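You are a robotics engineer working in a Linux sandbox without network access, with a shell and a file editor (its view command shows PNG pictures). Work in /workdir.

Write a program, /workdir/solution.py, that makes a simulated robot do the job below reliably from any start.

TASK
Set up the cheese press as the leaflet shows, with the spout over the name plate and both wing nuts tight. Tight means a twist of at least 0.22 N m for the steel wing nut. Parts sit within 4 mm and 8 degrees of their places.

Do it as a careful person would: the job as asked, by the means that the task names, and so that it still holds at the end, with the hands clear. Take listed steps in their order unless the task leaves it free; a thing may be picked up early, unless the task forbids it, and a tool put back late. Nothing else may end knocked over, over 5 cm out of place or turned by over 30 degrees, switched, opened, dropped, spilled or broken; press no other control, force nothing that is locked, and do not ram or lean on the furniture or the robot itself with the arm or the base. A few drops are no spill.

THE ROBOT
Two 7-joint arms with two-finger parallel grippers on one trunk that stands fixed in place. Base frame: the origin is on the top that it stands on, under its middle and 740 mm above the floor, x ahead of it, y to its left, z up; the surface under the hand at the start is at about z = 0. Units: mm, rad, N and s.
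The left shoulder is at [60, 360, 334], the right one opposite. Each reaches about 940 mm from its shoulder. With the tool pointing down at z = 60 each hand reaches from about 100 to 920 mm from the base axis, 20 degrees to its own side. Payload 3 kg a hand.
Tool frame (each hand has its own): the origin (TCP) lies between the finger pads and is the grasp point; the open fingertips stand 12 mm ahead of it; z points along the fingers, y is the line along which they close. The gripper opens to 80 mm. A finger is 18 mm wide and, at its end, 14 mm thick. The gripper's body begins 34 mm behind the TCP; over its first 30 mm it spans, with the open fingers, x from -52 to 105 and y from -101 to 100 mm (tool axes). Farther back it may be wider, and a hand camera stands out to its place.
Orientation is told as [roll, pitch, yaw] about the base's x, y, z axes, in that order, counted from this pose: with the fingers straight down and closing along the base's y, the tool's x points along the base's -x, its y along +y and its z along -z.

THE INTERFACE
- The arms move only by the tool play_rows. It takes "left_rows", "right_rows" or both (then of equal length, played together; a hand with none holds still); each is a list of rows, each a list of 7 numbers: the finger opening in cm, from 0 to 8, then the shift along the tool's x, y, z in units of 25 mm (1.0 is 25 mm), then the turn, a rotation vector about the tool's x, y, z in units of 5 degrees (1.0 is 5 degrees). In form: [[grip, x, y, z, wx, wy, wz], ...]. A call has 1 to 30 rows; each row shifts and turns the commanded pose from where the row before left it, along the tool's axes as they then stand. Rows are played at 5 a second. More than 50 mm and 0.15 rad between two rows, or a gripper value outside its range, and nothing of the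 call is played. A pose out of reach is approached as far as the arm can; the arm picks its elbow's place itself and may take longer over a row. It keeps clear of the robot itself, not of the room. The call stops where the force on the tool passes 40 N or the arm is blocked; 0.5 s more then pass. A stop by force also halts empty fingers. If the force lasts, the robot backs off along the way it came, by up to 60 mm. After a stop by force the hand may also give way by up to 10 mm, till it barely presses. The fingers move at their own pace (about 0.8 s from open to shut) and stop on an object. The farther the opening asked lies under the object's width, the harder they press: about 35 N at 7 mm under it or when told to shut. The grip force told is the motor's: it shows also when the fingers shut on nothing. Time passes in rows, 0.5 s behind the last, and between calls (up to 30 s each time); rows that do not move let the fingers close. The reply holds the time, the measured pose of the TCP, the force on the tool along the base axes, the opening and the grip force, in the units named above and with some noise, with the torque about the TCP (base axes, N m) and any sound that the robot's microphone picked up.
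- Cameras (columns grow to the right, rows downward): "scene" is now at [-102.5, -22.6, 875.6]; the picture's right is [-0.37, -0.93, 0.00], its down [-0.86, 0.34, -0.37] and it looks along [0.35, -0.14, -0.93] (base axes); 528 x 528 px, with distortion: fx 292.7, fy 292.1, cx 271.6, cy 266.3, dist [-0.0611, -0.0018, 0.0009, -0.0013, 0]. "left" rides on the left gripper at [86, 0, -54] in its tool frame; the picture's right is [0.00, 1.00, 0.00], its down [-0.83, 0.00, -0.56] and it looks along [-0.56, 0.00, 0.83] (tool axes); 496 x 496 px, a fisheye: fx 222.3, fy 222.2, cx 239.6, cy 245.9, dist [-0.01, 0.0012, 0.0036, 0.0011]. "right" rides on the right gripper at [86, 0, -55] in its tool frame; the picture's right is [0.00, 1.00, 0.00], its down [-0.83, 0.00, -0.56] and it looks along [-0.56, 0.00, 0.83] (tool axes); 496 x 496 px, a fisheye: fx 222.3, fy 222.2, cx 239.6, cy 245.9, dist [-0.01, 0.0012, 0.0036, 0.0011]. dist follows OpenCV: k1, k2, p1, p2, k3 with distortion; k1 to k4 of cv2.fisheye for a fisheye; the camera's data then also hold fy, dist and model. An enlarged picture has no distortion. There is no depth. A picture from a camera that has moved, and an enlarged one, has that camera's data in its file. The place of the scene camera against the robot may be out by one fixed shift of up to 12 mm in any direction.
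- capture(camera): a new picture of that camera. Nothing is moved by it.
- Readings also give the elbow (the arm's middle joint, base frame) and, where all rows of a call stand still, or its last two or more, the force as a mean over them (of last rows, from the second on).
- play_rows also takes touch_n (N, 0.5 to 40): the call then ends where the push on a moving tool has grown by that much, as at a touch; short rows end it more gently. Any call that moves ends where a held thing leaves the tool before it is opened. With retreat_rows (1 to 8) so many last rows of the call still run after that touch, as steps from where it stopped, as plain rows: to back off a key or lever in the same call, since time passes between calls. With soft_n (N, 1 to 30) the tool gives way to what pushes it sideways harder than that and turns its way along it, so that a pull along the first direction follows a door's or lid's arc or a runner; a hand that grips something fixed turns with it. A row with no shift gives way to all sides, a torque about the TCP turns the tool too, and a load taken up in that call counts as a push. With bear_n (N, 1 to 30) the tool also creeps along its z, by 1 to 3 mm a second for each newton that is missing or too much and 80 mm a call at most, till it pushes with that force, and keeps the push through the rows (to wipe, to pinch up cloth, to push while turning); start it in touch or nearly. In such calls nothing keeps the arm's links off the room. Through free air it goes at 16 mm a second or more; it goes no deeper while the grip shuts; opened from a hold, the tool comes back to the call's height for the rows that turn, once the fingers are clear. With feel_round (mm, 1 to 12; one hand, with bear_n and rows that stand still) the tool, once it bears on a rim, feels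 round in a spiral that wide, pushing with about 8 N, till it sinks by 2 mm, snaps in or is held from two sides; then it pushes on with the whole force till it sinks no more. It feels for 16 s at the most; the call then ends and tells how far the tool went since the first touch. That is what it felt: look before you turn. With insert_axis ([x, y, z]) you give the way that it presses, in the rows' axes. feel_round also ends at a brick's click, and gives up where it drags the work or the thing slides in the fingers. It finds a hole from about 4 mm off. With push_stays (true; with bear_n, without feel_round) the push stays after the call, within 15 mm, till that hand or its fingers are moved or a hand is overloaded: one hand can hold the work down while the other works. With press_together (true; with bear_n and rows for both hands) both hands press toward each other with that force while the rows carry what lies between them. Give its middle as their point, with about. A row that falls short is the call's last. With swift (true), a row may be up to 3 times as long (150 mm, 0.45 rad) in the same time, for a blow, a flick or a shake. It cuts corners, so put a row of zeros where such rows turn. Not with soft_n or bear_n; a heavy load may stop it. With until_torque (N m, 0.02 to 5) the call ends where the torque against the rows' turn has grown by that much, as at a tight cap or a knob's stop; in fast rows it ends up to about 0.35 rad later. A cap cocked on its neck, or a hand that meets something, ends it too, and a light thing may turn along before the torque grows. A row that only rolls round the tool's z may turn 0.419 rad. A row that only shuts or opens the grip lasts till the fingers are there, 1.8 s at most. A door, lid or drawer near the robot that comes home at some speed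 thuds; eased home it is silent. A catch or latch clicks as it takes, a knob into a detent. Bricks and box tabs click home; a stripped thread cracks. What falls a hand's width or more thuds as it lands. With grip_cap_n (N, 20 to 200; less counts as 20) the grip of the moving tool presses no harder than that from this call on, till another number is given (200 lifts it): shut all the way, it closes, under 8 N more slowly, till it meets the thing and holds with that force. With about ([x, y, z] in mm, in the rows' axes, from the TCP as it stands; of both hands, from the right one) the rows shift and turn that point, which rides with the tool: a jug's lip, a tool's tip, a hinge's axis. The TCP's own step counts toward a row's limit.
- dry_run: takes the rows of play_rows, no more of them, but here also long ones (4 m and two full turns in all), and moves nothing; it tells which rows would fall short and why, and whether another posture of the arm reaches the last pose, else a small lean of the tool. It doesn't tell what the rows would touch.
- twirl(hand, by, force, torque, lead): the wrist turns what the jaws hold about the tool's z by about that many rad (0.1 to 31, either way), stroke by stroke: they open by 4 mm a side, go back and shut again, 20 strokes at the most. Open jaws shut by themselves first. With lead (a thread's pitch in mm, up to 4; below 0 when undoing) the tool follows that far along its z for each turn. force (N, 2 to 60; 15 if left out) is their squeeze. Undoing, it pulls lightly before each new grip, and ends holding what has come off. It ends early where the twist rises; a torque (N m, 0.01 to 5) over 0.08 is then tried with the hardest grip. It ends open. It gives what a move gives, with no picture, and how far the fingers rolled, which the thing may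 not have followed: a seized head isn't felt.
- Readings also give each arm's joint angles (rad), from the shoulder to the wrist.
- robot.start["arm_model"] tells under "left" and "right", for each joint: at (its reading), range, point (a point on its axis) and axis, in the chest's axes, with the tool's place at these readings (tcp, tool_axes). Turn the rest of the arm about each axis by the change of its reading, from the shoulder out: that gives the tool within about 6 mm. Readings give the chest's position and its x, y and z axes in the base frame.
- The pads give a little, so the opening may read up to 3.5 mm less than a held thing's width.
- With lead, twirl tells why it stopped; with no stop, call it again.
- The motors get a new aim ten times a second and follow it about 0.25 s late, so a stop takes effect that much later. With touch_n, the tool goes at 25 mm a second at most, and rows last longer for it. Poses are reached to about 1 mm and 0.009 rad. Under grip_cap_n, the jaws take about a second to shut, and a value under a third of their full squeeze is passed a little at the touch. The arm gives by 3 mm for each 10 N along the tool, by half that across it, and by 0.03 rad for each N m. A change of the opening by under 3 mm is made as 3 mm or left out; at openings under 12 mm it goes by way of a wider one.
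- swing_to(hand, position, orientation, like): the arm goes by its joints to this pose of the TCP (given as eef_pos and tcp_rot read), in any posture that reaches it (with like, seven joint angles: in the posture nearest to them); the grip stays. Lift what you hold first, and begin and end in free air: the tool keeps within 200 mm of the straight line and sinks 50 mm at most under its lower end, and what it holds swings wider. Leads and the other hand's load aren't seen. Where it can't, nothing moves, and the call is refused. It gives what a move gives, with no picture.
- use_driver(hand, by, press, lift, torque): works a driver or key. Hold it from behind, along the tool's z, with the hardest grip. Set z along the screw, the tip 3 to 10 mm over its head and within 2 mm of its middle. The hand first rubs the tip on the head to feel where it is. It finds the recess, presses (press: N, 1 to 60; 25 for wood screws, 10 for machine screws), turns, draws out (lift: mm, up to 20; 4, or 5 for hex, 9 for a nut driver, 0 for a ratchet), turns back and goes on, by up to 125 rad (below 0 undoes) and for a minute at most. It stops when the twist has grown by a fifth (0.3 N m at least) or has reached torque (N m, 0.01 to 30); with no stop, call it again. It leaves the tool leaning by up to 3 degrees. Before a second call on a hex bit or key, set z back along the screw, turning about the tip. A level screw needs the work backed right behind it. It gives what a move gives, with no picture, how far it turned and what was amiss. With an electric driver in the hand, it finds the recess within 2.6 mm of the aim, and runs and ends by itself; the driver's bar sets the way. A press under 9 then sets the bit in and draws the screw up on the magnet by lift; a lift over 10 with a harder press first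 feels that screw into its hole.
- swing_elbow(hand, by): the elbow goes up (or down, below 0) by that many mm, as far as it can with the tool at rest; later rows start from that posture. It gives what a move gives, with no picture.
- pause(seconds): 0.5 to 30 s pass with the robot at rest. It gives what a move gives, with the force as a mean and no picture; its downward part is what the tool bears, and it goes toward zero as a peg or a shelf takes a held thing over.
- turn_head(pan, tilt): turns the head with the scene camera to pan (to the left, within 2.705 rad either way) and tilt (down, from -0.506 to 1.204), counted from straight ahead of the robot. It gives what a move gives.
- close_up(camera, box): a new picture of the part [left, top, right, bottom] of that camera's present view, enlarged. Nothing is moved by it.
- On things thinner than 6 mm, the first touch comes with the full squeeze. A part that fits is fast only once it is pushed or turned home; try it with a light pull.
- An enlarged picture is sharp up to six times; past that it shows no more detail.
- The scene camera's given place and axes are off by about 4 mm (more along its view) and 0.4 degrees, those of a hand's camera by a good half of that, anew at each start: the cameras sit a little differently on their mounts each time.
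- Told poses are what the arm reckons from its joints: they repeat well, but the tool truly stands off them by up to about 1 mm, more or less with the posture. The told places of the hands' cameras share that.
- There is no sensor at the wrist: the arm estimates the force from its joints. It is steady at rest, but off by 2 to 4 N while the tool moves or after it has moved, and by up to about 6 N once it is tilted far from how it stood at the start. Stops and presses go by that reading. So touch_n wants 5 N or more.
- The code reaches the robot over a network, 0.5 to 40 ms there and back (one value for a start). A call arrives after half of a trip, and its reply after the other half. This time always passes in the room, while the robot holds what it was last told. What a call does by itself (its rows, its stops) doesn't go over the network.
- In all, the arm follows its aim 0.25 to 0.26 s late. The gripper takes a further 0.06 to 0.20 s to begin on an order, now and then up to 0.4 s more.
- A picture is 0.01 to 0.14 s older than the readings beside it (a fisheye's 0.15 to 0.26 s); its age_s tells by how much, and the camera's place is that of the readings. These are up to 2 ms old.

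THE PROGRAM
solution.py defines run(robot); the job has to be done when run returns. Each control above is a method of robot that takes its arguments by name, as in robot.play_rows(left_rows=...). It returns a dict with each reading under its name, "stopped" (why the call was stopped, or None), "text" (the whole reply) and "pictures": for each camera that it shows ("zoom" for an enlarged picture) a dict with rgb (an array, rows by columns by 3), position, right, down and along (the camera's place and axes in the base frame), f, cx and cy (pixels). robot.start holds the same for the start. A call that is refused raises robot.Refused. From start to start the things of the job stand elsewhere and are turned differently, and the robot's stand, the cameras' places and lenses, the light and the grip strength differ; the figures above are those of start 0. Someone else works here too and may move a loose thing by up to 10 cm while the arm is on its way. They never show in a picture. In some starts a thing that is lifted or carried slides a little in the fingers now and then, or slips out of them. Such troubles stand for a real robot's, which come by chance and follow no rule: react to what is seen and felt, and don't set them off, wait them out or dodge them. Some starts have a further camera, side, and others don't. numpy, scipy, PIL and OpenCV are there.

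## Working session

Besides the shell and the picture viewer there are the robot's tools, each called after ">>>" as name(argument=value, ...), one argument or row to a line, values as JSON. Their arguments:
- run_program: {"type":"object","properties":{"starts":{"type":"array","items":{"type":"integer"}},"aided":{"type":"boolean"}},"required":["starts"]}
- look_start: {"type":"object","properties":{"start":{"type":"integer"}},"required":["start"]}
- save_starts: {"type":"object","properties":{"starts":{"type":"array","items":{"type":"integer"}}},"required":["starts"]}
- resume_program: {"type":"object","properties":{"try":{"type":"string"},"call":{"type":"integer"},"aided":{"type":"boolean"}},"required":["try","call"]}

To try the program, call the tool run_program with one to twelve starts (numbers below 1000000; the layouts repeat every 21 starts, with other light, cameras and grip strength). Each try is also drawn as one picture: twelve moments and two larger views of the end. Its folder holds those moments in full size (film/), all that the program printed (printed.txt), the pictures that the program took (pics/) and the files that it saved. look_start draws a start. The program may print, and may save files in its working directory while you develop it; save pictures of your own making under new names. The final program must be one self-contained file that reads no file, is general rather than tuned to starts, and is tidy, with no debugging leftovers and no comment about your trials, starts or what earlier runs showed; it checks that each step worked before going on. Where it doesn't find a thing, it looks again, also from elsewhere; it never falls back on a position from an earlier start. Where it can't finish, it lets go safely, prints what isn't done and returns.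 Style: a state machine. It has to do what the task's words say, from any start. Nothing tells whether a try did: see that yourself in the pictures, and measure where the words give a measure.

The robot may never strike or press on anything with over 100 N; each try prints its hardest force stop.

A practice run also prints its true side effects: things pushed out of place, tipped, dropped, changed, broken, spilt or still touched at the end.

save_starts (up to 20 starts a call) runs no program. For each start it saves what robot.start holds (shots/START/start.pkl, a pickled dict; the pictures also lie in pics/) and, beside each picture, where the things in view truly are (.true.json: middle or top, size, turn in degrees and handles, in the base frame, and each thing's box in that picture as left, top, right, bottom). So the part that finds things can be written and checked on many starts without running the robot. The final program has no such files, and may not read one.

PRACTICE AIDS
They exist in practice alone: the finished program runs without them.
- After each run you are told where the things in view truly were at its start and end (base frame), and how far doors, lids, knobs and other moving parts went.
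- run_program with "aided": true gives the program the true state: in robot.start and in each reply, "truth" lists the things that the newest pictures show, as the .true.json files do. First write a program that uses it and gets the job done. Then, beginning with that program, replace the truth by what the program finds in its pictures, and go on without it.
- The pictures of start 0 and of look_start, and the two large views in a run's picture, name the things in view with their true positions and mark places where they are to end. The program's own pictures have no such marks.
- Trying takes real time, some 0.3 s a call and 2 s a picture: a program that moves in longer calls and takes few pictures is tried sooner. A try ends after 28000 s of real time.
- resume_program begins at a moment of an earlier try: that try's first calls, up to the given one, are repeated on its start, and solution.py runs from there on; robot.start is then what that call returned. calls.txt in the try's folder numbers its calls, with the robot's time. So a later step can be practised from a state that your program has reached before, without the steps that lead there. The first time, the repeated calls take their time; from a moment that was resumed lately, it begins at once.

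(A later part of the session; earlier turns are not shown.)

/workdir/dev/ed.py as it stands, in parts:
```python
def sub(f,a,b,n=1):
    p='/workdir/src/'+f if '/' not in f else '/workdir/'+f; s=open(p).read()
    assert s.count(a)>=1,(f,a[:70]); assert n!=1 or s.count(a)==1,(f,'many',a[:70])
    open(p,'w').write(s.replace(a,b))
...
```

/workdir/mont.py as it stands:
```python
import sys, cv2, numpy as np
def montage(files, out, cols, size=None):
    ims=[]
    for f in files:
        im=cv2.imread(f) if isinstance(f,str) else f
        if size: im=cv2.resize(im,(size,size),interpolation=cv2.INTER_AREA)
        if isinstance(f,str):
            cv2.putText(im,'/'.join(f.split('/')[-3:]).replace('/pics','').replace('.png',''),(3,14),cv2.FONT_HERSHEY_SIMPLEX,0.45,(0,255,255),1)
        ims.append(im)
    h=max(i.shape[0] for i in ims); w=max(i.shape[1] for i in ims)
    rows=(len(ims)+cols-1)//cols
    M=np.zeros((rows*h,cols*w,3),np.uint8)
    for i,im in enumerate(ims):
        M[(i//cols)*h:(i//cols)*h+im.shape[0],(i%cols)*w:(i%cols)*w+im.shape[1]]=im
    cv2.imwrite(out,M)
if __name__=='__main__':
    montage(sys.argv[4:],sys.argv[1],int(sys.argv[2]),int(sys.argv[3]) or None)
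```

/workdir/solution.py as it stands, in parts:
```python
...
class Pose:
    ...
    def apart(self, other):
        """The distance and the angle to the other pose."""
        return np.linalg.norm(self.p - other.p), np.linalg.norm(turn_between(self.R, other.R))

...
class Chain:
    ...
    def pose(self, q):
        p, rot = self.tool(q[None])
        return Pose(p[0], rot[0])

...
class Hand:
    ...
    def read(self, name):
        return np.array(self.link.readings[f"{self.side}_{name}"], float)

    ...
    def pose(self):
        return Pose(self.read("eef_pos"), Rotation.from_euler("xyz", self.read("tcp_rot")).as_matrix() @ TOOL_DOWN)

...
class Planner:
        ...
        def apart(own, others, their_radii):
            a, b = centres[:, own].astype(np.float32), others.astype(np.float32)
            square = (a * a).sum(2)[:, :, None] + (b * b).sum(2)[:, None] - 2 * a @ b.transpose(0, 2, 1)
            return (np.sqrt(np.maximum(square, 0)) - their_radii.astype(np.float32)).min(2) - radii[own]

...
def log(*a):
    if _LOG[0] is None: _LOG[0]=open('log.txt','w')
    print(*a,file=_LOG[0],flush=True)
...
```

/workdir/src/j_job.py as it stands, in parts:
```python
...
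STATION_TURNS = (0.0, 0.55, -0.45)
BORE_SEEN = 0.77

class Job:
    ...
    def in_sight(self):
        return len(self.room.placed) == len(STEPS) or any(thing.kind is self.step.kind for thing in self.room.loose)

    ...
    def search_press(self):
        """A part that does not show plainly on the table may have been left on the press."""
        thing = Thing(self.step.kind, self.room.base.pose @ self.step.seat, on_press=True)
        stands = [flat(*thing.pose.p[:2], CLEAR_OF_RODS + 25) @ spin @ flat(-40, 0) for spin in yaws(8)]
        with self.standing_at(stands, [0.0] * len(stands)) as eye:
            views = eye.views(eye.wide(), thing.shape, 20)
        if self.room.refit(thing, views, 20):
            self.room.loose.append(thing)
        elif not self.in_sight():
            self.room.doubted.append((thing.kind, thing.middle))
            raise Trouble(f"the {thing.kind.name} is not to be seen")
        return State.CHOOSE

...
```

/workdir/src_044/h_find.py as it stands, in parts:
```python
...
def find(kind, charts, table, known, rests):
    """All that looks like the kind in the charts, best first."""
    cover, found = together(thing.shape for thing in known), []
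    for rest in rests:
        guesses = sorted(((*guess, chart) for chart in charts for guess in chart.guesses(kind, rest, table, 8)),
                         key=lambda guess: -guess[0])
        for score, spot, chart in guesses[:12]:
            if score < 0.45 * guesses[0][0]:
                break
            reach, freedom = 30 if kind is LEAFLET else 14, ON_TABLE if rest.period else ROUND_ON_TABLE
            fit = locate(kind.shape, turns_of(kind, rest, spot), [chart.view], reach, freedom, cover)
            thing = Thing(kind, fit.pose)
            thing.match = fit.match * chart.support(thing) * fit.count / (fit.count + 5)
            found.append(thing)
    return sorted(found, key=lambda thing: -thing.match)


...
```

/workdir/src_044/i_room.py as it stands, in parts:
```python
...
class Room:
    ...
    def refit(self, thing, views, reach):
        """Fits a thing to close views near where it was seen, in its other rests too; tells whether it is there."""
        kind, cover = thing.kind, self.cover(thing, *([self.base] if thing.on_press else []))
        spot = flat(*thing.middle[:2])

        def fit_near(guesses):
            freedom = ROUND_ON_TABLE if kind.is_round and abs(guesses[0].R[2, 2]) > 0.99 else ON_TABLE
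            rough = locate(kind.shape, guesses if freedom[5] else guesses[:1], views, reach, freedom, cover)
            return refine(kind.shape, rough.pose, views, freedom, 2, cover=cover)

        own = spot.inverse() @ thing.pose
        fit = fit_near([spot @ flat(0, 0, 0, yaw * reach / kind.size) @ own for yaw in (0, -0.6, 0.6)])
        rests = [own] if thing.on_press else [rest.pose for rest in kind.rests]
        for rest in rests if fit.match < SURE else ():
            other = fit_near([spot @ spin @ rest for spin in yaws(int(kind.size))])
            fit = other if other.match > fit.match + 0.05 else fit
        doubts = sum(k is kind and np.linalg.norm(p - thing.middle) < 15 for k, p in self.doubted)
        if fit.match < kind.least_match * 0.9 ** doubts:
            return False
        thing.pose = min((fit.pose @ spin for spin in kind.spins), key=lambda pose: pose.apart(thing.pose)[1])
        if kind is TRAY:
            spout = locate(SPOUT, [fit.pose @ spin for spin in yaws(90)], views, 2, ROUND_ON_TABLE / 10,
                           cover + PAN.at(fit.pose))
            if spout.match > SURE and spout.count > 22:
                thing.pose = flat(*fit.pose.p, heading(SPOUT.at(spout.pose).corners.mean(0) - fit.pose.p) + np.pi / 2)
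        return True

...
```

View /tmp/m.png

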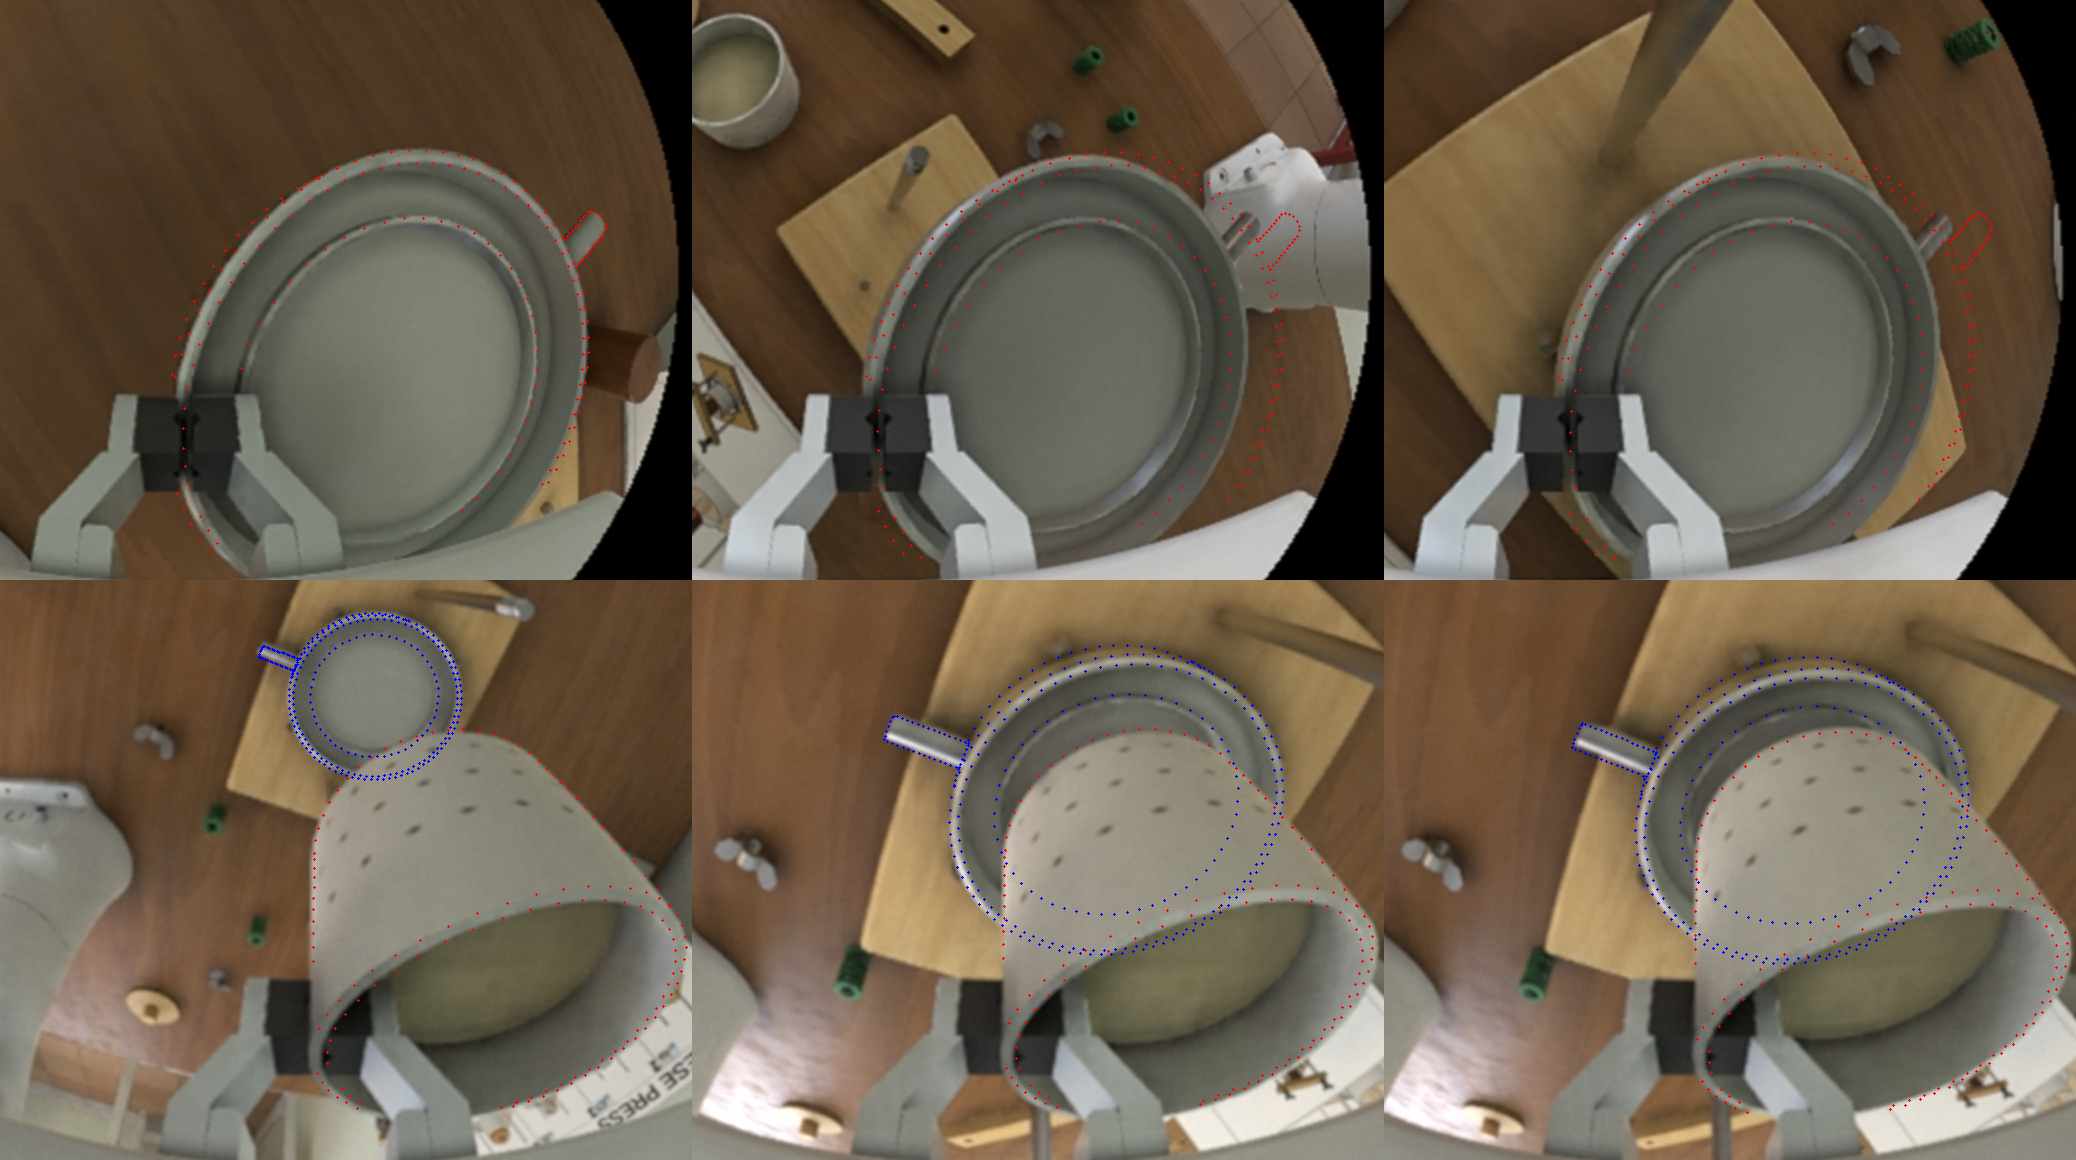

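```bash
cd /workdir && sed -n '/def records/,/^def /p' dev/off.py; ls runs/045_start150/pics | grep png | sed -n '160,175p' | tr '\n' ' '; ls runs/045_start150/pics | wc -l
```

```text
469_zoom.png 470_zoom.png 471_zoom.png 472_zoom.png 473_zoom.png 479_right.png 480_zoom.png 484_right.png 485_zoom.png 491_right.png 492_zoom.png 495_right.png 496_zoom.png 503_right.png 504_zoom.png 508_right.png 884
```

```bash
cd /workdir && cat dev/off.py | head -40; ls runs/045_start150/pics | grep -v zoom | grep png | tr '\n' ' '
```

```text
# offline job from a recorded run: job_at(run, call) gives the job restored at the last state entered before that call
import sys; sys.path[:0]=['/workdir/dev']
exec(open("/workdir/dev/rv.py").read())
class _R:
    class Refused(Exception): pass
def job_at(run,call,after=False):
    run='runs/'+run; S=pickle.load(open(run+'/states.pkl','rb')); R=pickle.load(open(run+'/rec.pkl','rb'))
    n,name,snap=[s for s in S if s[0]<=call][-1]
    rec=[r for r in R if r['call']>=call][0] if after else [r for r in R if r['call']<=call][-1]
    rb=_R(); rb.start=dict(rec['readings'],time=0,arm_model={h:{'range':RANGES} for h in('left','right')})
    j=_JOB[0]=Job(rb); restore(j,snap); _print('state',name,'call',n,'readings of call',rec['call']); return j
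def breakdown(j,h,q,load,other):
    fingers = np.vstack([FINGER_BALLS + (0, load.gap / 2, 0, 0)] * 2); fingers[len(FINGER_BALLS):, 1] *= -1
    carried = np.vstack([HAND_BALLS, fingers, load.balls]); C=h.chain.balls(q[None],carried)[0]; r=np.r_[LINK_BALLS[:,4],carried[:,3]]
    L=len(LINK_BALLS); tr=int((LINK_BALLS[:,0]<2).sum()); o={}
    for i,s in enumerate(ROBOT_SOLIDS):
        d=prism_distance(C[tr:],[s])-r[tr:]
        if d.min()<20: o['rs%d'%i]=(round(float(d.min()),1),int(d.argmin()+tr-L))
    d=C[:L+len(HAND_BALLS),2]-r[:L+len(HAND_BALLS)]; o['table']=(round(float(d.min()),1),int(d.argmin()-L))
    D=np.linalg.norm(C[L-8:,None]-C[None,:tr],axis=2)-r[L-8:,None]-r[:tr]; o['trunk']=round(float(D.min()-13),1)
    fa=int((LINK_BALLS[:,0]<5).sum()); D=np.linalg.norm(C[L:,None]-C[None,tr:fa],axis=2)-r[L:,None]-r[tr:fa]; o['fore']=round(float(D.min()+5),1)
    M=j.planner.other(h).chain.balls(other[None],WHOLE_HAND)[0]; D=np.linalg.norm(C[:,None]-M[None],axis=2)-r[:,None]-np.r_[LINK_BALLS[:,4],WHOLE_HAND[:,3]]
    a,b=np.unravel_index(D.argmin(),D.shape); o['mate']=(round(float(D.min()),1),int(a-L),int(b))
    for k,v in j.planner.solids.items():
        d=prism_distance(C,v)-r
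        if d.min()<15: o[getattr(getattr(k,'kind',k),'name',k)]=(round(float(d.min()),1),int(d.argmin()-L))
    return o
print=_print
000_left.png 000_right.png 000_scene.png 011_left.png 015_right.png 020_left.png 029_right.png 043_right.png 050_right.png 056_right.png 065_right.png 070_right.png 082_right.png 088_right.png 1001_left.png 1011_right.png 1024_right.png 104_right.png 112_right.png 120_right.png 128_right.png 134_right.png 142_right.png 145_right.png 150_right.png 154_right.png 169_right.png 177_right.png 184_right.png 191_right.png 196_right.png 206_right.png 216_left.png 226_right.png 237_right.png 242_right.png 252_right.png 256_right.png 261_right.png 267_right.png 281_right.png 288_right.png 295_right.png 305_left.png 310_left.png 320_left.png 324_left.png 328_left.png 333_left.png 350_left.png 358_left.png 365_left.png 370_left.png 375_left.png 383_left.png 386_left.png 391_left.png 395_left.png 400_left.png 415_left.png 421_left.png 430_right.png 435_right.png 445_right.png 449_right.png 459_left.png 467_right.png 479_right.png 484_right.png 491_right.png 495_right.png 503_right.png 508_right.png 513_right.png 524_right.png 534_left.png 541_left.png 550_right.png 556_right.png 561_right.png 570_right.png 574_right.png 580_right.png 594_left.png 602_right.png 613_left.png 621_right.png 632_right.png 638_right.png 647_left.png 657_right.png 668_left.png 679_right.png 692_right.png 697_right.png 706_left.png 716_right.png 729_right.png 738_left.png 748_right.png 757_left.png 765_right.png 774_left.png 784_right.png 798_right.png 805_right.png 810_right.png 829_left.png 839_right.png 848_left.png 857_right.png 866_left.png 876_right.png 890_right.png 898_left.png 908_right.png 917_left.png 925_right.png 934_left.png 944_right.png 957_right.png 964_left.png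 972_right.png 981_left.png 991_right.png 
```

```bash
cd /workdir && P=runs/045_start150/pics; python3 mont.py /tmp/m2.png 4 440 $P/541_left.png $P/550_right.png $P/632_right.png $P/638_right.png $P/692_right.png $P/697_right.png $P/729_right.png $P/798_right.png $P/805_right.png $P/810_right.png $P/890_right.png $P/957_right.png
```

```text
(no output)
```

View /tmp/m2.png

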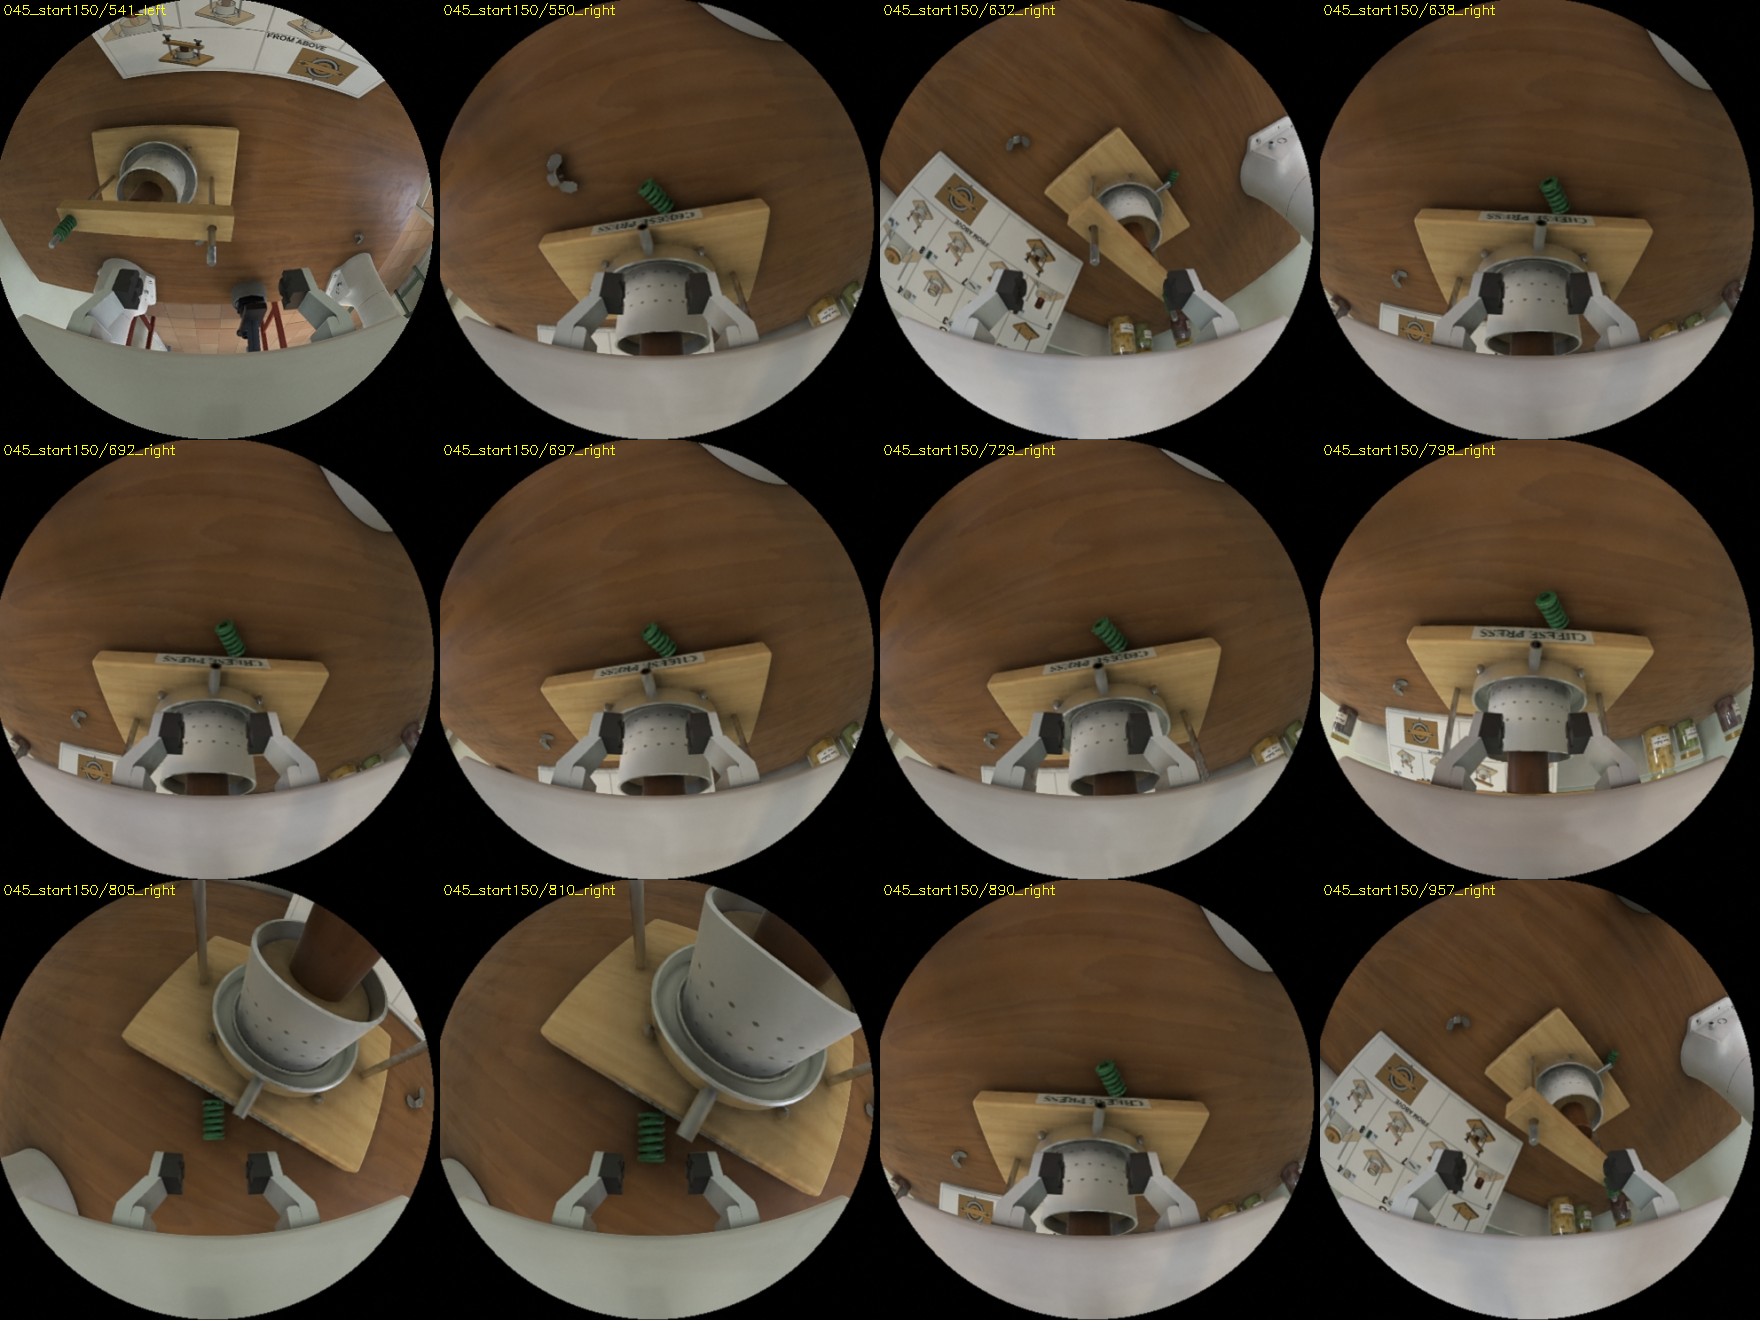

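```bash
cd /workdir && cat > /tmp/e.py <<'EOF'
exec(open('/workdir/dev/ed.py').read())
sub('j_job.py',"""        if self.room.refit(thing, views, 20):
            self.room.loose.append(thing)
        elif not self.in_sight():
            self.room.doubted.append((thing.kind, thing.middle))
            raise""","""        if self.room.refit(thing, views, 20) and thing.match > ON_PRESS_SEEN:
            self.room.loose.append(thing)
        elif not self.in_sight():
            raise""")
sub('j_job.py',"BORE_SEEN = 0.77","BORE_SEEN, ON_PRESS_SEEN = 0.77, 0.55")
sub('i_room.py',"""        thing.pose = min((fit.pose @ spin for spin in kind.spins), key=lambda pose: pose.apart(thing.pose)[1])
""","""        thing.match = fit.match
        thing.pose = min((fit.pose @ spin for spin in kind.spins), key=lambda pose: pose.apart(thing.pose)[1])
""")
EOF
python3 /tmp/e.py && grep -n "\.match" src/h_find.py src/i_room.py | grep -v "fit\.match" ; sh mk.sh && python3 dev/lint.py; awk 'length>120' src/*.py; python3 -c "import solution"; grep -c "log(" solution.py; rm -rf src_046; cp -r src src_046; cp solution.py sol_046.py
```

```text
src/h_find.py:168:    return sorted(found, key=lambda thing: -thing.match)
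src/h_find.py:174:        return thing.match * 0.7 ** sum(k is kind and np.linalg.norm(p - thing.middle) < 15 for k, p in doubted)
src/i_room.py:156:            if spout.match > SURE and spout.count > 22:
unused: ['_', '__add__', '__matmul__', 'approach', 'check', 'find_bore', 'finish', 'give_up', 'read_plate', 'recover', 'search_press']
long: [] lines 2474
2
```

```bash
cd /workdir && grep -n "log(" solution.py
```

```text
820:    red, green, blue = cv2.split(np.log(rgb.astype(np.float32) + 6))
908:    return float(BLURS[np.abs(np.log(BLURS / pixels)).argmin()])
```

>>> run_program(
  starts=[159,160,161,162,163,164,165,166,167,168,169,170],
)

```text
start 159: the program ran to its end; ended at 1023 s after 793 calls; force stops 1, the hardest at 40 N; side effects: none; picture: runs/046_start159/film.png
truly, at the start (base frame, mm): press base middle [373.0, 246.0, 110.0], turned 180.0 degrees; drip tray middle [233.0, 494.0, 10.0], turned 84.0 degrees; curd hoop middle [378.0, 29.0, 38.0], turned 162.0 degrees; follower disc middle [336.0, -136.0, 18.0], turned -7.0 degrees; pusher block middle [385.0, 441.0, 26.0], turned -124.0 degrees; press beam middle [232.0, 27.0, 11.0], turned -76.0 degrees; press spring middle [120.0, 173.0, 16.0], turned -132.0 degrees; press spring middle [187.0, -125.0, 16.0], turned -91.0 degrees; steel wing nut middle [128.0, 35.0, 9.0], turned -29.0 degrees; steel wing nut middle [451.0, -116.0, 9.0], turned 108.0 degrees; cheese press leaflet middle [623.0, 77.0, 133.0], turned -91.0 degrees; canning jar middle [690.0, 680.0, 84.0], turned -76.0 degrees; canning jar middle [540.0, 880.0, 63.0], turned -104.0 degrees
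truly, at the end (base frame, mm): press base middle [372.0, 245.0, 110.0], turned 180.0 degrees; drip tray middle [373.0, 258.0, 41.0], turned 180.0 degrees; curd hoop middle [373.0, 244.0, 73.0], turned 140.0 degrees; follower disc middle [373.0, 244.0, 101.0], turned 32.0 degrees; pusher block middle [373.0, 244.0, 121.0], turned -154.0 degrees; press beam middle [373.0, 245.0, 158.0], turned -1.0 degrees; press spring middle [284.0, 246.0, 185.0], turned -142.0 degrees; press spring middle [460.0, 244.0, 186.0], turned -56.0 degrees; steel wing nut middle [284.0, 246.0, 212.0], turned 133.0 degrees; steel wing nut middle [460.0, 245.0, 213.0], turned -52.0 degrees
The cheese press is set up, and both wing nuts are tight.

start 160: the program ran to its end; ended at 1281 s after 1104 calls; force stops 0; side effects: none; picture: runs/046_start160/film.png
truly, at the start (base frame, mm): press base middle [286.0, -72.0, 110.0], turned 2.0 degrees; drip tray middle [274.0, 159.0, 10.0], turned -121.0 degrees; curd hoop middle [93.0, -212.0, 38.0], turned -83.0 degrees; follower disc middle [458.0, -345.0, 18.0], turned -96.0 degrees; pusher block middle [543.0, 102.0, 26.0], turned -178.0 degrees; press spring middle [448.0, -112.0, 16.0], turned 137.0 degrees; steel wing nut middle [240.0, -321.0, 9.0], turned -15.0 degrees; steel wing nut middle [340.0, -478.0, 9.0], turned 60.0 degrees; cheese press leaflet middle [633.0, -342.0, 133.0], turned -86.0 degrees; canning jar middle [690.0, 280.0, 84.0], turned -76.0 degrees; canning jar middle [680.0, 400.0, 63.0], turned -90.0 degrees; canning jar middle [620.0, -730.0, 63.0], turned -104.0 degrees
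truly, at the end (base frame, mm): press base middle [286.0, -72.0, 110.0], turned 2.0 degrees; drip tray middle [285.0, -87.0, 41.0], turned 2.0 degrees; curd hoop middle [286.0, -72.0, 73.0], turned 162.0 degrees; follower disc middle [285.0, -71.0, 101.0], turned 111.0 degrees; pusher block middle [285.0, -71.0, 121.0], turned 168.0 degrees; press beam middle [285.0, -71.0, 158.0], turned -178.0 degrees; press spring middle [198.0, -74.0, 186.0], turned 93.0 degrees; press spring middle [373.0, -70.0, 185.0], turned -171.0 degrees; steel wing nut middle [374.0, -70.0, 212.0], turned -123.0 degrees; steel wing nut middle [198.0, -75.0, 214.0], turned 8.0 degrees
approach: the drip tray is not where it was seen
grasp: the jaws missed the wing nut
approach: the wing nut is not where it was seen
grasp: the left arm was hindered: stopped in row 5 (left hand): the held thing left the tool; the commanded pose is now the measured one
The cheese press is set up, and both wing nuts are tight.

start 161: the program ran to its end; ended at 973 s after 801 calls; force stops 0; side effects: none; picture: runs/046_start161/film.png
truly, at the start (base frame, mm): press base middle [336.0, 162.0, 110.0], turned -104.0 degrees; drip tray middle [248.0, 457.0, 10.0], turned -70.0 degrees; curd hoop middle [138.0, 176.0, 38.0], turned -57.0 degrees; follower disc middle [405.0, -261.0, 18.0], turned -117.0 degrees; pusher block middle [441.0, 474.0, 26.0], turned -58.0 degrees; press beam middle [290.0, -133.0, 11.0], turned -91.0 degrees; press spring middle [176.0, -208.0, 16.0], turned -32.0 degrees; press spring middle [236.0, -209.0, 16.0], turned 45.0 degrees; steel wing nut middle [224.0, -112.0, 9.0], turned -97.0 degrees; steel wing nut middle [413.0, -63.0, 9.0],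 turned 137.0 degrees; cheese press leaflet middle [616.0, -44.0, 133.0], turned -93.0 degrees; canning jar middle [690.0, 580.0, 84.0], turned -76.0 degrees; canning jar middle [680.0, 700.0, 63.0], turned -90.0 degrees; canning jar middle [540.0, 780.0, 63.0], turned -104.0 degrees
truly, at the end (base frame, mm): press base middle [336.0, 163.0, 110.0], turned -105.0 degrees; drip tray middle [322.0, 166.0, 41.0], turned -105.0 degrees; curd hoop middle [336.0, 162.0, 73.0], turned -65.0 degrees; follower disc middle [336.0, 163.0, 101.0], turned -55.0 degrees; pusher block middle [336.0, 163.0, 121.0], turned -149.0 degrees; press beam middle [336.0, 162.0, 158.0], turned -105.0 degrees; press spring middle [314.0, 77.0, 184.0], turned -7.0 degrees; press spring middle [359.0, 247.0, 187.0], turned 53.0 degrees; steel wing nut middle [358.0, 248.0, 214.0], turned -163.0 degrees; steel wing nut middle [314.0, 77.0, 212.0], turned 65.0 degrees
approach: the beam is not where it was seen
The cheese press is set up, and both wing nuts are tight.

start 162: the program ran to its end; ended at 1095 s after 900 calls; force stops 0; side effects: none; picture: runs/046_start162/film.png
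truly, at the start (base frame, mm): press base middle [387.0, 276.0, 110.0], turned 76.0 degrees; drip tray middle [435.0, 552.0, 10.0], turned 17.0 degrees; curd hoop middle [381.0, 63.0, 38.0], turned -77.0 degrees; follower disc middle [434.0, -103.0, 18.0], turned -112.0 degrees; pusher block middle [223.0, 181.0, 26.0], turned 106.0 degrees; press beam middle [247.0, 1.0, 11.0], turned -71.0 degrees; press spring middle [74.0, 204.0, 16.0], turned 110.0 degrees; press spring middle [120.0, -16.0, 16.0], turned 80.0 degrees; steel wing nut middle [84.0, 158.0, 9.0], turned -21.0 degrees; steel wing nut middle [238.0, -244.0, 9.0], turned 94.0 degrees; cheese press leaflet middle [651.0, 2.0, 133.0], turned -93.0 degrees; canning jar middle [690.0, 680.0, 84.0], turned -76.0 degrees; canning jar middle [540.0, 880.0, 63.0], turned -104.0 degrees; canning jar middle [680.0, 800.0, 63.0], turned -90.0 degrees
truly, at the end (base frame, mm): press base middle [387.0, 276.0, 110.0], turned 76.0 degrees; drip tray middle [400.0, 271.0, 41.0], turned 72.0 degrees; curd hoop middle [387.0, 277.0, 73.0], turned 179.0 degrees; follower disc middle [386.0, 276.0, 101.0], turned -78.0 degrees; pusher block middle [386.0, 276.0, 121.0], turned -72.0 degrees; press beam middle [386.0, 276.0, 158.0], turned 76.0 degrees; press spring middle [407.0, 362.0, 184.0], turned 82.0 degrees; press spring middle [366.0, 191.0, 187.0], turned 105.0 degrees; steel wing nut middle [408.0, 362.0, 211.0], turned 118.0 degrees; steel wing nut middle [366.0, 191.0, 214.0], turned 140.0 degrees
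carry: the left arm was hindered: stopped (left hand): the held thing left the tool; the commanded pose is now the measured one
The cheese press is set up, and both wing nuts are tight.

start 163: the program ran to its end; ended at 856 s after 992 calls; force stops 1, the hardest at 40 N; side effects: none; picture: runs/046_start163/film.png
truly, at the start (base frame, mm): press base middle [350.0, 180.0, 110.0], turned 22.0 degrees; drip tray middle [253.0, 460.0, 10.0], turned -52.0 degrees; curd hoop middle [390.0, -74.0, 38.0], turned -2.0 degrees; follower disc middle [189.0, -82.0, 18.0], turned -176.0 degrees; pusher block middle [420.0, 395.0, 26.0], turned 79.0 degrees; press beam middle [203.0, -326.0, 11.0], turned -61.0 degrees; press spring middle [296.0, 23.0, 16.0], turned 32.0 degrees; press spring middle [221.0, 4.0, 16.0], turned -97.0 degrees; steel wing nut middle [316.0, -167.0, 9.0], turned -18.0 degrees; steel wing nut middle [479.0, -140.0, 9.0], turned 90.0 degrees; cheese press leaflet middle [638.0, 6.0, 133.0], turned -94.0 degrees; canning jar middle [690.0, 580.0, 84.0], turned -76.0 degrees; canning jar middle [620.0, -430.0, 63.0], turned -104.0 degrees; canning jar middle [680.0, 700.0, 63.0], turned -90.0 degrees; canning jar middle [540.0, 780.0, 63.0], turned -104.0 degrees
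truly, at the end (base frame, mm): press base middle [350.0, 180.0, 110.0], turned 22.0 degrees; drip tray middle [356.0, 166.0, 42.0], turned 21.0 degrees; curd hoop middle [351.0, 180.0, 74.0], turned 10.0 degrees; follower disc middle [350.0, 180.0, 101.0], turned 70.0 degrees; pusher block middle [350.0, 180.0, 122.0], turned 39.0 degrees; press beam middle [349.0, 180.0, 159.0], turned 21.0 degrees; press spring middle [253.0, 112.0, 41.0], turned 58.0 degrees; press spring middle [268.0, 148.0, 186.0], turned -91.0 degrees; steel wing nut middle [316.0, -167.0, 9.0], turned -18.0 degrees; steel wing nut middle [479.0, -140.0, 9.0], turned 90.0 degrees
grasp: the right arm was hindered: stopped in row 5 (right hand): the held thing left the tool; the commanded pose is now the measured one
grasp: the right arm was hindered: stopped in row 6 (right hand): the held thing left the tool; the commanded pose is now the measured one
carry: the left arm was hindered: stopped (left hand): the held thing left the tool; the commanded pose is now the measured one
search_press: the spring is not to be seen
search_press: the spring is not to be seen
search_press: the spring is not to be seen
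search_press: the spring is not to be seen
search_press: the spring is not to be seen
search_press: the spring is not to be seen
search_press: the spring is not to be seen
search_press: the spring is not to be seen
Not done: the spring is not in place; the wing nut is not in place; the wing nut is not in place; the wing nuts are not known to be tight

start 164: the program ran to its end; ended at 914 s after 772 calls; force stops 0; side effects: none; picture: runs/046_start164/film.png
truly, at the start (base frame, mm): press base middle [380.0, 171.0, 110.0], turned -81.0 degrees; drip tray middle [341.0, 485.0, 10.0], turned -72.0 degrees; curd hoop middle [390.0, -69.0, 38.0], turned -97.0 degrees; follower disc middle [345.0, -249.0, 18.0], turned -171.0 degrees; pusher block middle [163.0, 141.0, 26.0], turned -161.0 degrees; press beam middle [106.0, -66.0, 11.0], turned 101.0 degrees; press spring middle [272.0, -86.0, 16.0], turned -163.0 degrees; press spring middle [197.0, 221.0, 16.0], turned -179.0 degrees; steel wing nut middle [232.0, -306.0, 9.0], turned 37.0 degrees; steel wing nut middle [210.0, -34.0, 9.0], turned 51.0 degrees; cheese press leaflet middle [637.0, -124.0, 133.0], turned -94.0 degrees; canning jar middle [620.0, -430.0, 63.0], turned -104.0 degrees; canning jar middle [690.0, 580.0, 84.0], turned -76.0 degrees
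truly, at the end (base frame, mm): press base middle [379.0, 171.0, 110.0], turned -81.0 degrees; drip tray middle [364.0, 170.0, 42.0], turned -81.0 degrees; curd hoop middle [379.0, 172.0, 73.0], turned -70.0 degrees; follower disc middle [379.0, 172.0, 101.0], turned -149.0 degrees; pusher block middle [379.0, 172.0, 121.0], turned 177.0 degrees; press beam middle [379.0, 172.0, 158.0], turned 99.0 degrees; press spring middle [393.0, 84.0, 185.0], turned -139.0 degrees; press spring middle [366.0, 257.0, 186.0], turned 145.0 degrees; steel wing nut middle [393.0, 84.0, 212.0], turned -7.0 degrees; steel wing nut middle [365.0, 258.0, 213.0], turned -170.0 degrees
The cheese press is set up, and both wing nuts are tight.

start 165: the program ran to its end; ended at 1112 s after 907 calls; force stops 0; side effects: none; picture: runs/046_start165/film.png
truly, at the start (base frame, mm): press base middle [234.0, -178.0, 110.0], turned 0.0 degrees; drip tray middle [174.0, 36.0, 10.0], turned 157.0 degrees; curd hoop middle [399.0, -363.0, 38.0], turned -120.0 degrees; follower disc middle [85.0, -567.0, 18.0], turned 142.0 degrees; pusher block middle [479.0, -249.0, 26.0], turned 93.0 degrees; press beam middle [288.0, -440.0, 11.0], turned -87.0 degrees; press spring middle [270.0, -682.0, 16.0], turned -43.0 degrees; press spring middle [211.0, -417.0, 16.0], turned -175.0 degrees; steel wing nut middle [433.0, -551.0, 9.0], turned 52.0 degrees; steel wing nut middle [227.0, -585.0, 9.0], turned 105.0 degrees; canning jar middle [690.0, 180.0, 84.0], turned -76.0 degrees; canning jar middle [680.0, 300.0, 63.0], turned -90.0 degrees
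truly, at the end (base frame, mm): press base middle [234.0, -178.0, 110.0], turned 0.0 degrees; drip tray middle [235.0, -193.0, 41.0], turned 0.0 degrees; curd hoop middle [234.0, -177.0, 73.0], turned -158.0 degrees; follower disc middle [234.0, -178.0, 101.0], turned -44.0 degrees; pusher block middle [235.0, -177.0, 121.0], turned 46.0 degrees; press beam middle [235.0, -178.0, 158.0], turned -1.0 degrees; press spring middle [146.0, -177.0, 186.0], turned 80.0 degrees; press spring middle [323.0, -179.0, 184.0], turned 125.0 degrees; steel wing nut middle [146.0, -178.0, 214.0], turned 96.0 degrees; steel wing nut middle [322.0, -179.0, 212.0], turned 134.0 degrees
approach: the follower is not where it was seen
The cheese press is set up, and both wing nuts are tight.

start 166: the program ran to its end; ended at 1012 s after 825 calls; force stops 0; side effects: none; picture: runs/046_start166/film.png
truly, at the start (base frame, mm): press base middle [219.0, 22.0, 110.0], turned 17.0 degrees; drip tray middle [432.0, 278.0, 10.0], turned -146.0 degrees; curd hoop middle [385.0, -202.0, 38.0], turned -166.0 degrees; follower disc middle [98.0, -191.0, 18.0], turned -43.0 degrees; pusher block middle [442.0, -1.0, 26.0], turned 99.0 degrees; press beam middle [256.0, -300.0, 11.0], turned -99.0 degrees; press spring middle [328.0, -343.0, 16.0], turned 100.0 degrees; press spring middle [484.0, -297.0, 16.0], turned 86.0 degrees; steel wing nut middle [480.0, -169.0, 9.0], turned 6.0 degrees; steel wing nut middle [334.0, -458.0, 9.0], turned -145.0 degrees; cheese press leaflet middle [621.0, -299.0, 133.0], turned -91.0 degrees; canning jar middle [620.0, -630.0, 63.0], turned -104.0 degrees; canning jar middle [690.0, 380.0, 84.0], turned -76.0 degrees
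truly, at the end (base frame, mm): press base middle [219.0, 22.0, 110.0], turned 17.0 degrees; drip tray middle [223.0, 8.0, 41.0], turned 17.0 degrees; curd hoop middle [220.0, 22.0, 73.0], turned -127.0 degrees; follower disc middle [219.0, 22.0, 101.0], turned -104.0 degrees; pusher block middle [219.0, 22.0, 121.0], turned 101.0 degrees; press beam middle [218.0, 22.0, 158.0], turned -163.0 degrees; press spring middle [303.0, 48.0, 185.0], turned 130.0 degrees; press spring middle [135.0, -2.0, 186.0], turned 161.0 degrees; steel wing nut middle [303.0, 48.0, 212.0], turned 138.0 degrees; steel wing nut middle [135.0, -3.0, 214.0], turned -131.0 degrees
The cheese press is set up, and both wing nuts are tight.

start 167: the program ran to its end; ended at 977 s after 818 calls; force stops 0; side effects: none; picture: runs/046_start167/film.png
truly, at the start (base frame, mm): press base middle [359.0, 202.0, 110.0], turned -95.0 degrees; drip tray middle [255.0, 475.0, 10.0], turned 35.0 degrees; curd hoop middle [405.0, -44.0, 38.0], turned -94.0 degrees; follower disc middle [207.0, -87.0, 18.0], turned -95.0 degrees; pusher block middle [505.0, 379.0, 26.0], turned 37.0 degrees; press beam middle [304.0, -104.0, 11.0], turned -92.0 degrees; press spring middle [359.0, -145.0, 16.0], turned 147.0 degrees; press spring middle [178.0, 156.0, 16.0], turned 43.0 degrees; steel wing nut middle [116.0, 196.0, 9.0], turned 79.0 degrees; steel wing nut middle [346.0, -310.0, 9.0], turned -89.0 degrees; cheese press leaflet middle [611.0, -6.0, 133.0], turned -93.0 degrees; canning jar middle [690.0, 580.0, 84.0], turned -76.0 degrees; canning jar middle [680.0, 700.0, 63.0], turned -90.0 degrees; canning jar middle [540.0, 780.0, 63.0], turned -104.0 degrees
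truly, at the end (base frame, mm): press base middle [359.0, 202.0, 110.0], turned -95.0 degrees; drip tray middle [345.0, 204.0, 41.0], turned -95.0 degrees; curd hoop middle [360.0, 202.0, 73.0], turned -75.0 degrees; follower disc middle [360.0, 203.0, 101.0], turned -136.0 degrees; pusher block middle [359.0, 202.0, 121.0], turned 62.0 degrees; press beam middle [359.0, 202.0, 158.0], turned -96.0 degrees; press spring middle [351.0, 115.0, 184.0], turned 167.0 degrees; press spring middle [368.0, 290.0, 186.0], turned 31.0 degrees; steel wing nut middle [351.0, 115.0, 212.0], turned 160.0 degrees; steel wing nut middle [367.0, 290.0, 214.0], turned 52.0 degrees
The cheese press is set up, and both wing nuts are tight.

start 168: the program ran to its end; ended at 1051 s after 941 calls; force stops 0; side effects: none; picture: runs/046_start168/film.png
truly, at the start (base frame, mm): press base middle [311.0, -94.0, 110.0], turned -93.0 degrees; drip tray middle [141.0, 159.0, 10.0], turned -54.0 degrees; curd hoop middle [522.0, -27.0, 38.0], turned 119.0 degrees; follower disc middle [173.0, -608.0, 18.0], turned -178.0 degrees; pusher block middle [327.0, 158.0, 26.0], turned -165.0 degrees; press beam middle [407.0, -448.0, 11.0], turned 57.0 degrees; press spring middle [288.0, -387.0, 16.0], turned 48.0 degrees; press spring middle [215.0, -255.0, 16.0], turned 158.0 degrees; steel wing nut middle [142.0, -194.0, 9.0], turned -22.0 degrees; steel wing nut middle [261.0, -504.0, 9.0], turned 119.0 degrees; cheese press leaflet middle [653.0, -365.0, 133.0], turned -91.0 degrees; canning jar middle [690.0, 280.0, 84.0], turned -76.0 degrees; canning jar middle [620.0, -730.0, 63.0], turned -104.0 degrees
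truly, at the end (base frame, mm): press base middle [311.0, -94.0, 110.0], turned -94.0 degrees; drip tray middle [296.0, -93.0, 41.0], turned -95.0 degrees; curd hoop middle [311.0, -95.0, 73.0], turned 78.0 degrees; follower disc middle [312.0, -94.0, 101.0], turned -62.0 degrees; pusher block middle [313.0, -94.0, 121.0], turned 177.0 degrees; press beam middle [311.0, -94.0, 158.0], turned 86.0 degrees; press spring middle [317.0, -6.0, 186.0], turned 50.0 degrees; press spring middle [306.0, -182.0, 185.0], turned 167.0 degrees; steel wing nut middle [305.0, -182.0, 212.0], turned -98.0 degrees; steel wing nut middle [316.0, -6.0, 213.0], turned -102.0 degrees
seat: the rod is not where it was seen
seat: the rod is not where it was seen
The cheese press is set up, and both wing nuts are tight.

start 169: the program ran to its end; ended at 911 s after 766 calls; force stops 0; side effects: none; picture: runs/046_start169/film.png
truly, at the start (base frame, mm): press base middle [245.0, 74.0, 110.0], turned -157.0 degrees; drip tray middle [302.0, 370.0, 10.0], turned 6.0 degrees; curd hoop middle [404.0, -172.0, 38.0], turned -90.0 degrees; follower disc middle [53.0, -178.0, 18.0], turned -121.0 degrees; pusher block middle [469.0, 36.0, 26.0], turned 97.0 degrees; press beam middle [262.0, -191.0, 11.0], turned -99.0 degrees; press spring middle [143.0, -185.0, 16.0], turned -172.0 degrees; press spring middle [145.0, -111.0, 16.0], turned 16.0 degrees; steel wing nut middle [313.0, -381.0, 9.0], turned -15.0 degrees; steel wing nut middle [351.0, -261.0, 9.0], turned 82.0 degrees; cheese press leaflet middle [647.0, -145.0, 133.0], turned -85.0 degrees; canning jar middle [620.0, -530.0, 63.0], turned -104.0 degrees
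truly, at the end (base frame, mm): press base middle [245.0, 74.0, 110.0], turned -157.0 degrees; drip tray middle [241.0, 87.0, 41.0], turned -158.0 degrees; curd hoop middle [245.0, 74.0, 73.0], turned -66.0 degrees; follower disc middle [245.0, 74.0, 101.0], turned -8.0 degrees; pusher block middle [245.0, 74.0, 121.0], turned 104.0 degrees; press beam middle [244.0, 73.0, 158.0], turned -157.0 degrees; press spring middle [164.0, 39.0, 185.0], turned 135.0 degrees; press spring middle [325.0, 107.0, 186.0], turned 38.0 degrees; steel wing nut middle [164.0, 39.0, 212.0], turned -64.0 degrees; steel wing nut middle [326.0, 108.0, 213.0], turned 143.0 degrees
The cheese press is set up, and both wing nuts are tight.

start 170: the program ran to its end; ended at 996 s after 844 calls; force stops 0; side effects: none; picture: runs/046_start170/film.png
truly, at the start (base frame, mm): press base middle [323.0, -91.0, 110.0], turned 180.0 degrees; drip tray middle [237.0, 161.0, 10.0], turned -107.0 degrees; curd hoop middle [415.0, -306.0, 38.0], turned 151.0 degrees; follower disc middle [427.0, -473.0, 18.0], turned -86.0 degrees; pusher block middle [471.0, 132.0, 26.0], turned 176.0 degrees; press beam middle [306.0, -595.0, 11.0], turned 178.0 degrees; press spring middle [14.0, -191.0, 16.0], turned -29.0 degrees; press spring middle [129.0, -505.0, 16.0], turned -149.0 degrees; steel wing nut middle [220.0, -527.0, 9.0], turned -8.0 degrees; steel wing nut middle [305.0, -285.0, 9.0], turned 93.0 degrees; cheese press leaflet middle [625.0, -430.0, 133.0], turned -99.0 degrees; canning jar middle [620.0, -730.0, 63.0], turned -104.0 degrees; canning jar middle [690.0, 280.0, 84.0], turned -76.0 degrees
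truly, at the end (base frame, mm): press base middle [323.0, -91.0, 110.0], turned 180.0 degrees; drip tray middle [323.0, -77.0, 41.0], turned 179.0 degrees; curd hoop middle [322.0, -90.0, 73.0], turned -173.0 degrees; follower disc middle [322.0, -91.0, 101.0], turned -46.0 degrees; pusher block middle [322.0, -91.0, 121.0], turned 144.0 degrees; press beam middle [323.0, -90.0, 158.0], turned 180.0 degrees; press spring middle [234.0, -90.0, 185.0], turned -30.0 degrees; press spring middle [410.0, -92.0, 186.0], turned -60.0 degrees; steel wing nut middle [235.0, -90.0, 212.0], turned -35.0 degrees; steel wing nut middle [411.0, -91.0, 213.0], turned -82.0 degrees
The cheese press is set up, and both wing nuts are tight.
```

```bash
cd /workdir && cmp solution.py sol_046.py && ls runs | tail -14
```

```text
045_start147
045_start150
046_start159
046_start160
046_start161
046_start162
046_start163
046_start164
046_start165
046_start166
046_start167
046_start168
046_start169
046_start170
```

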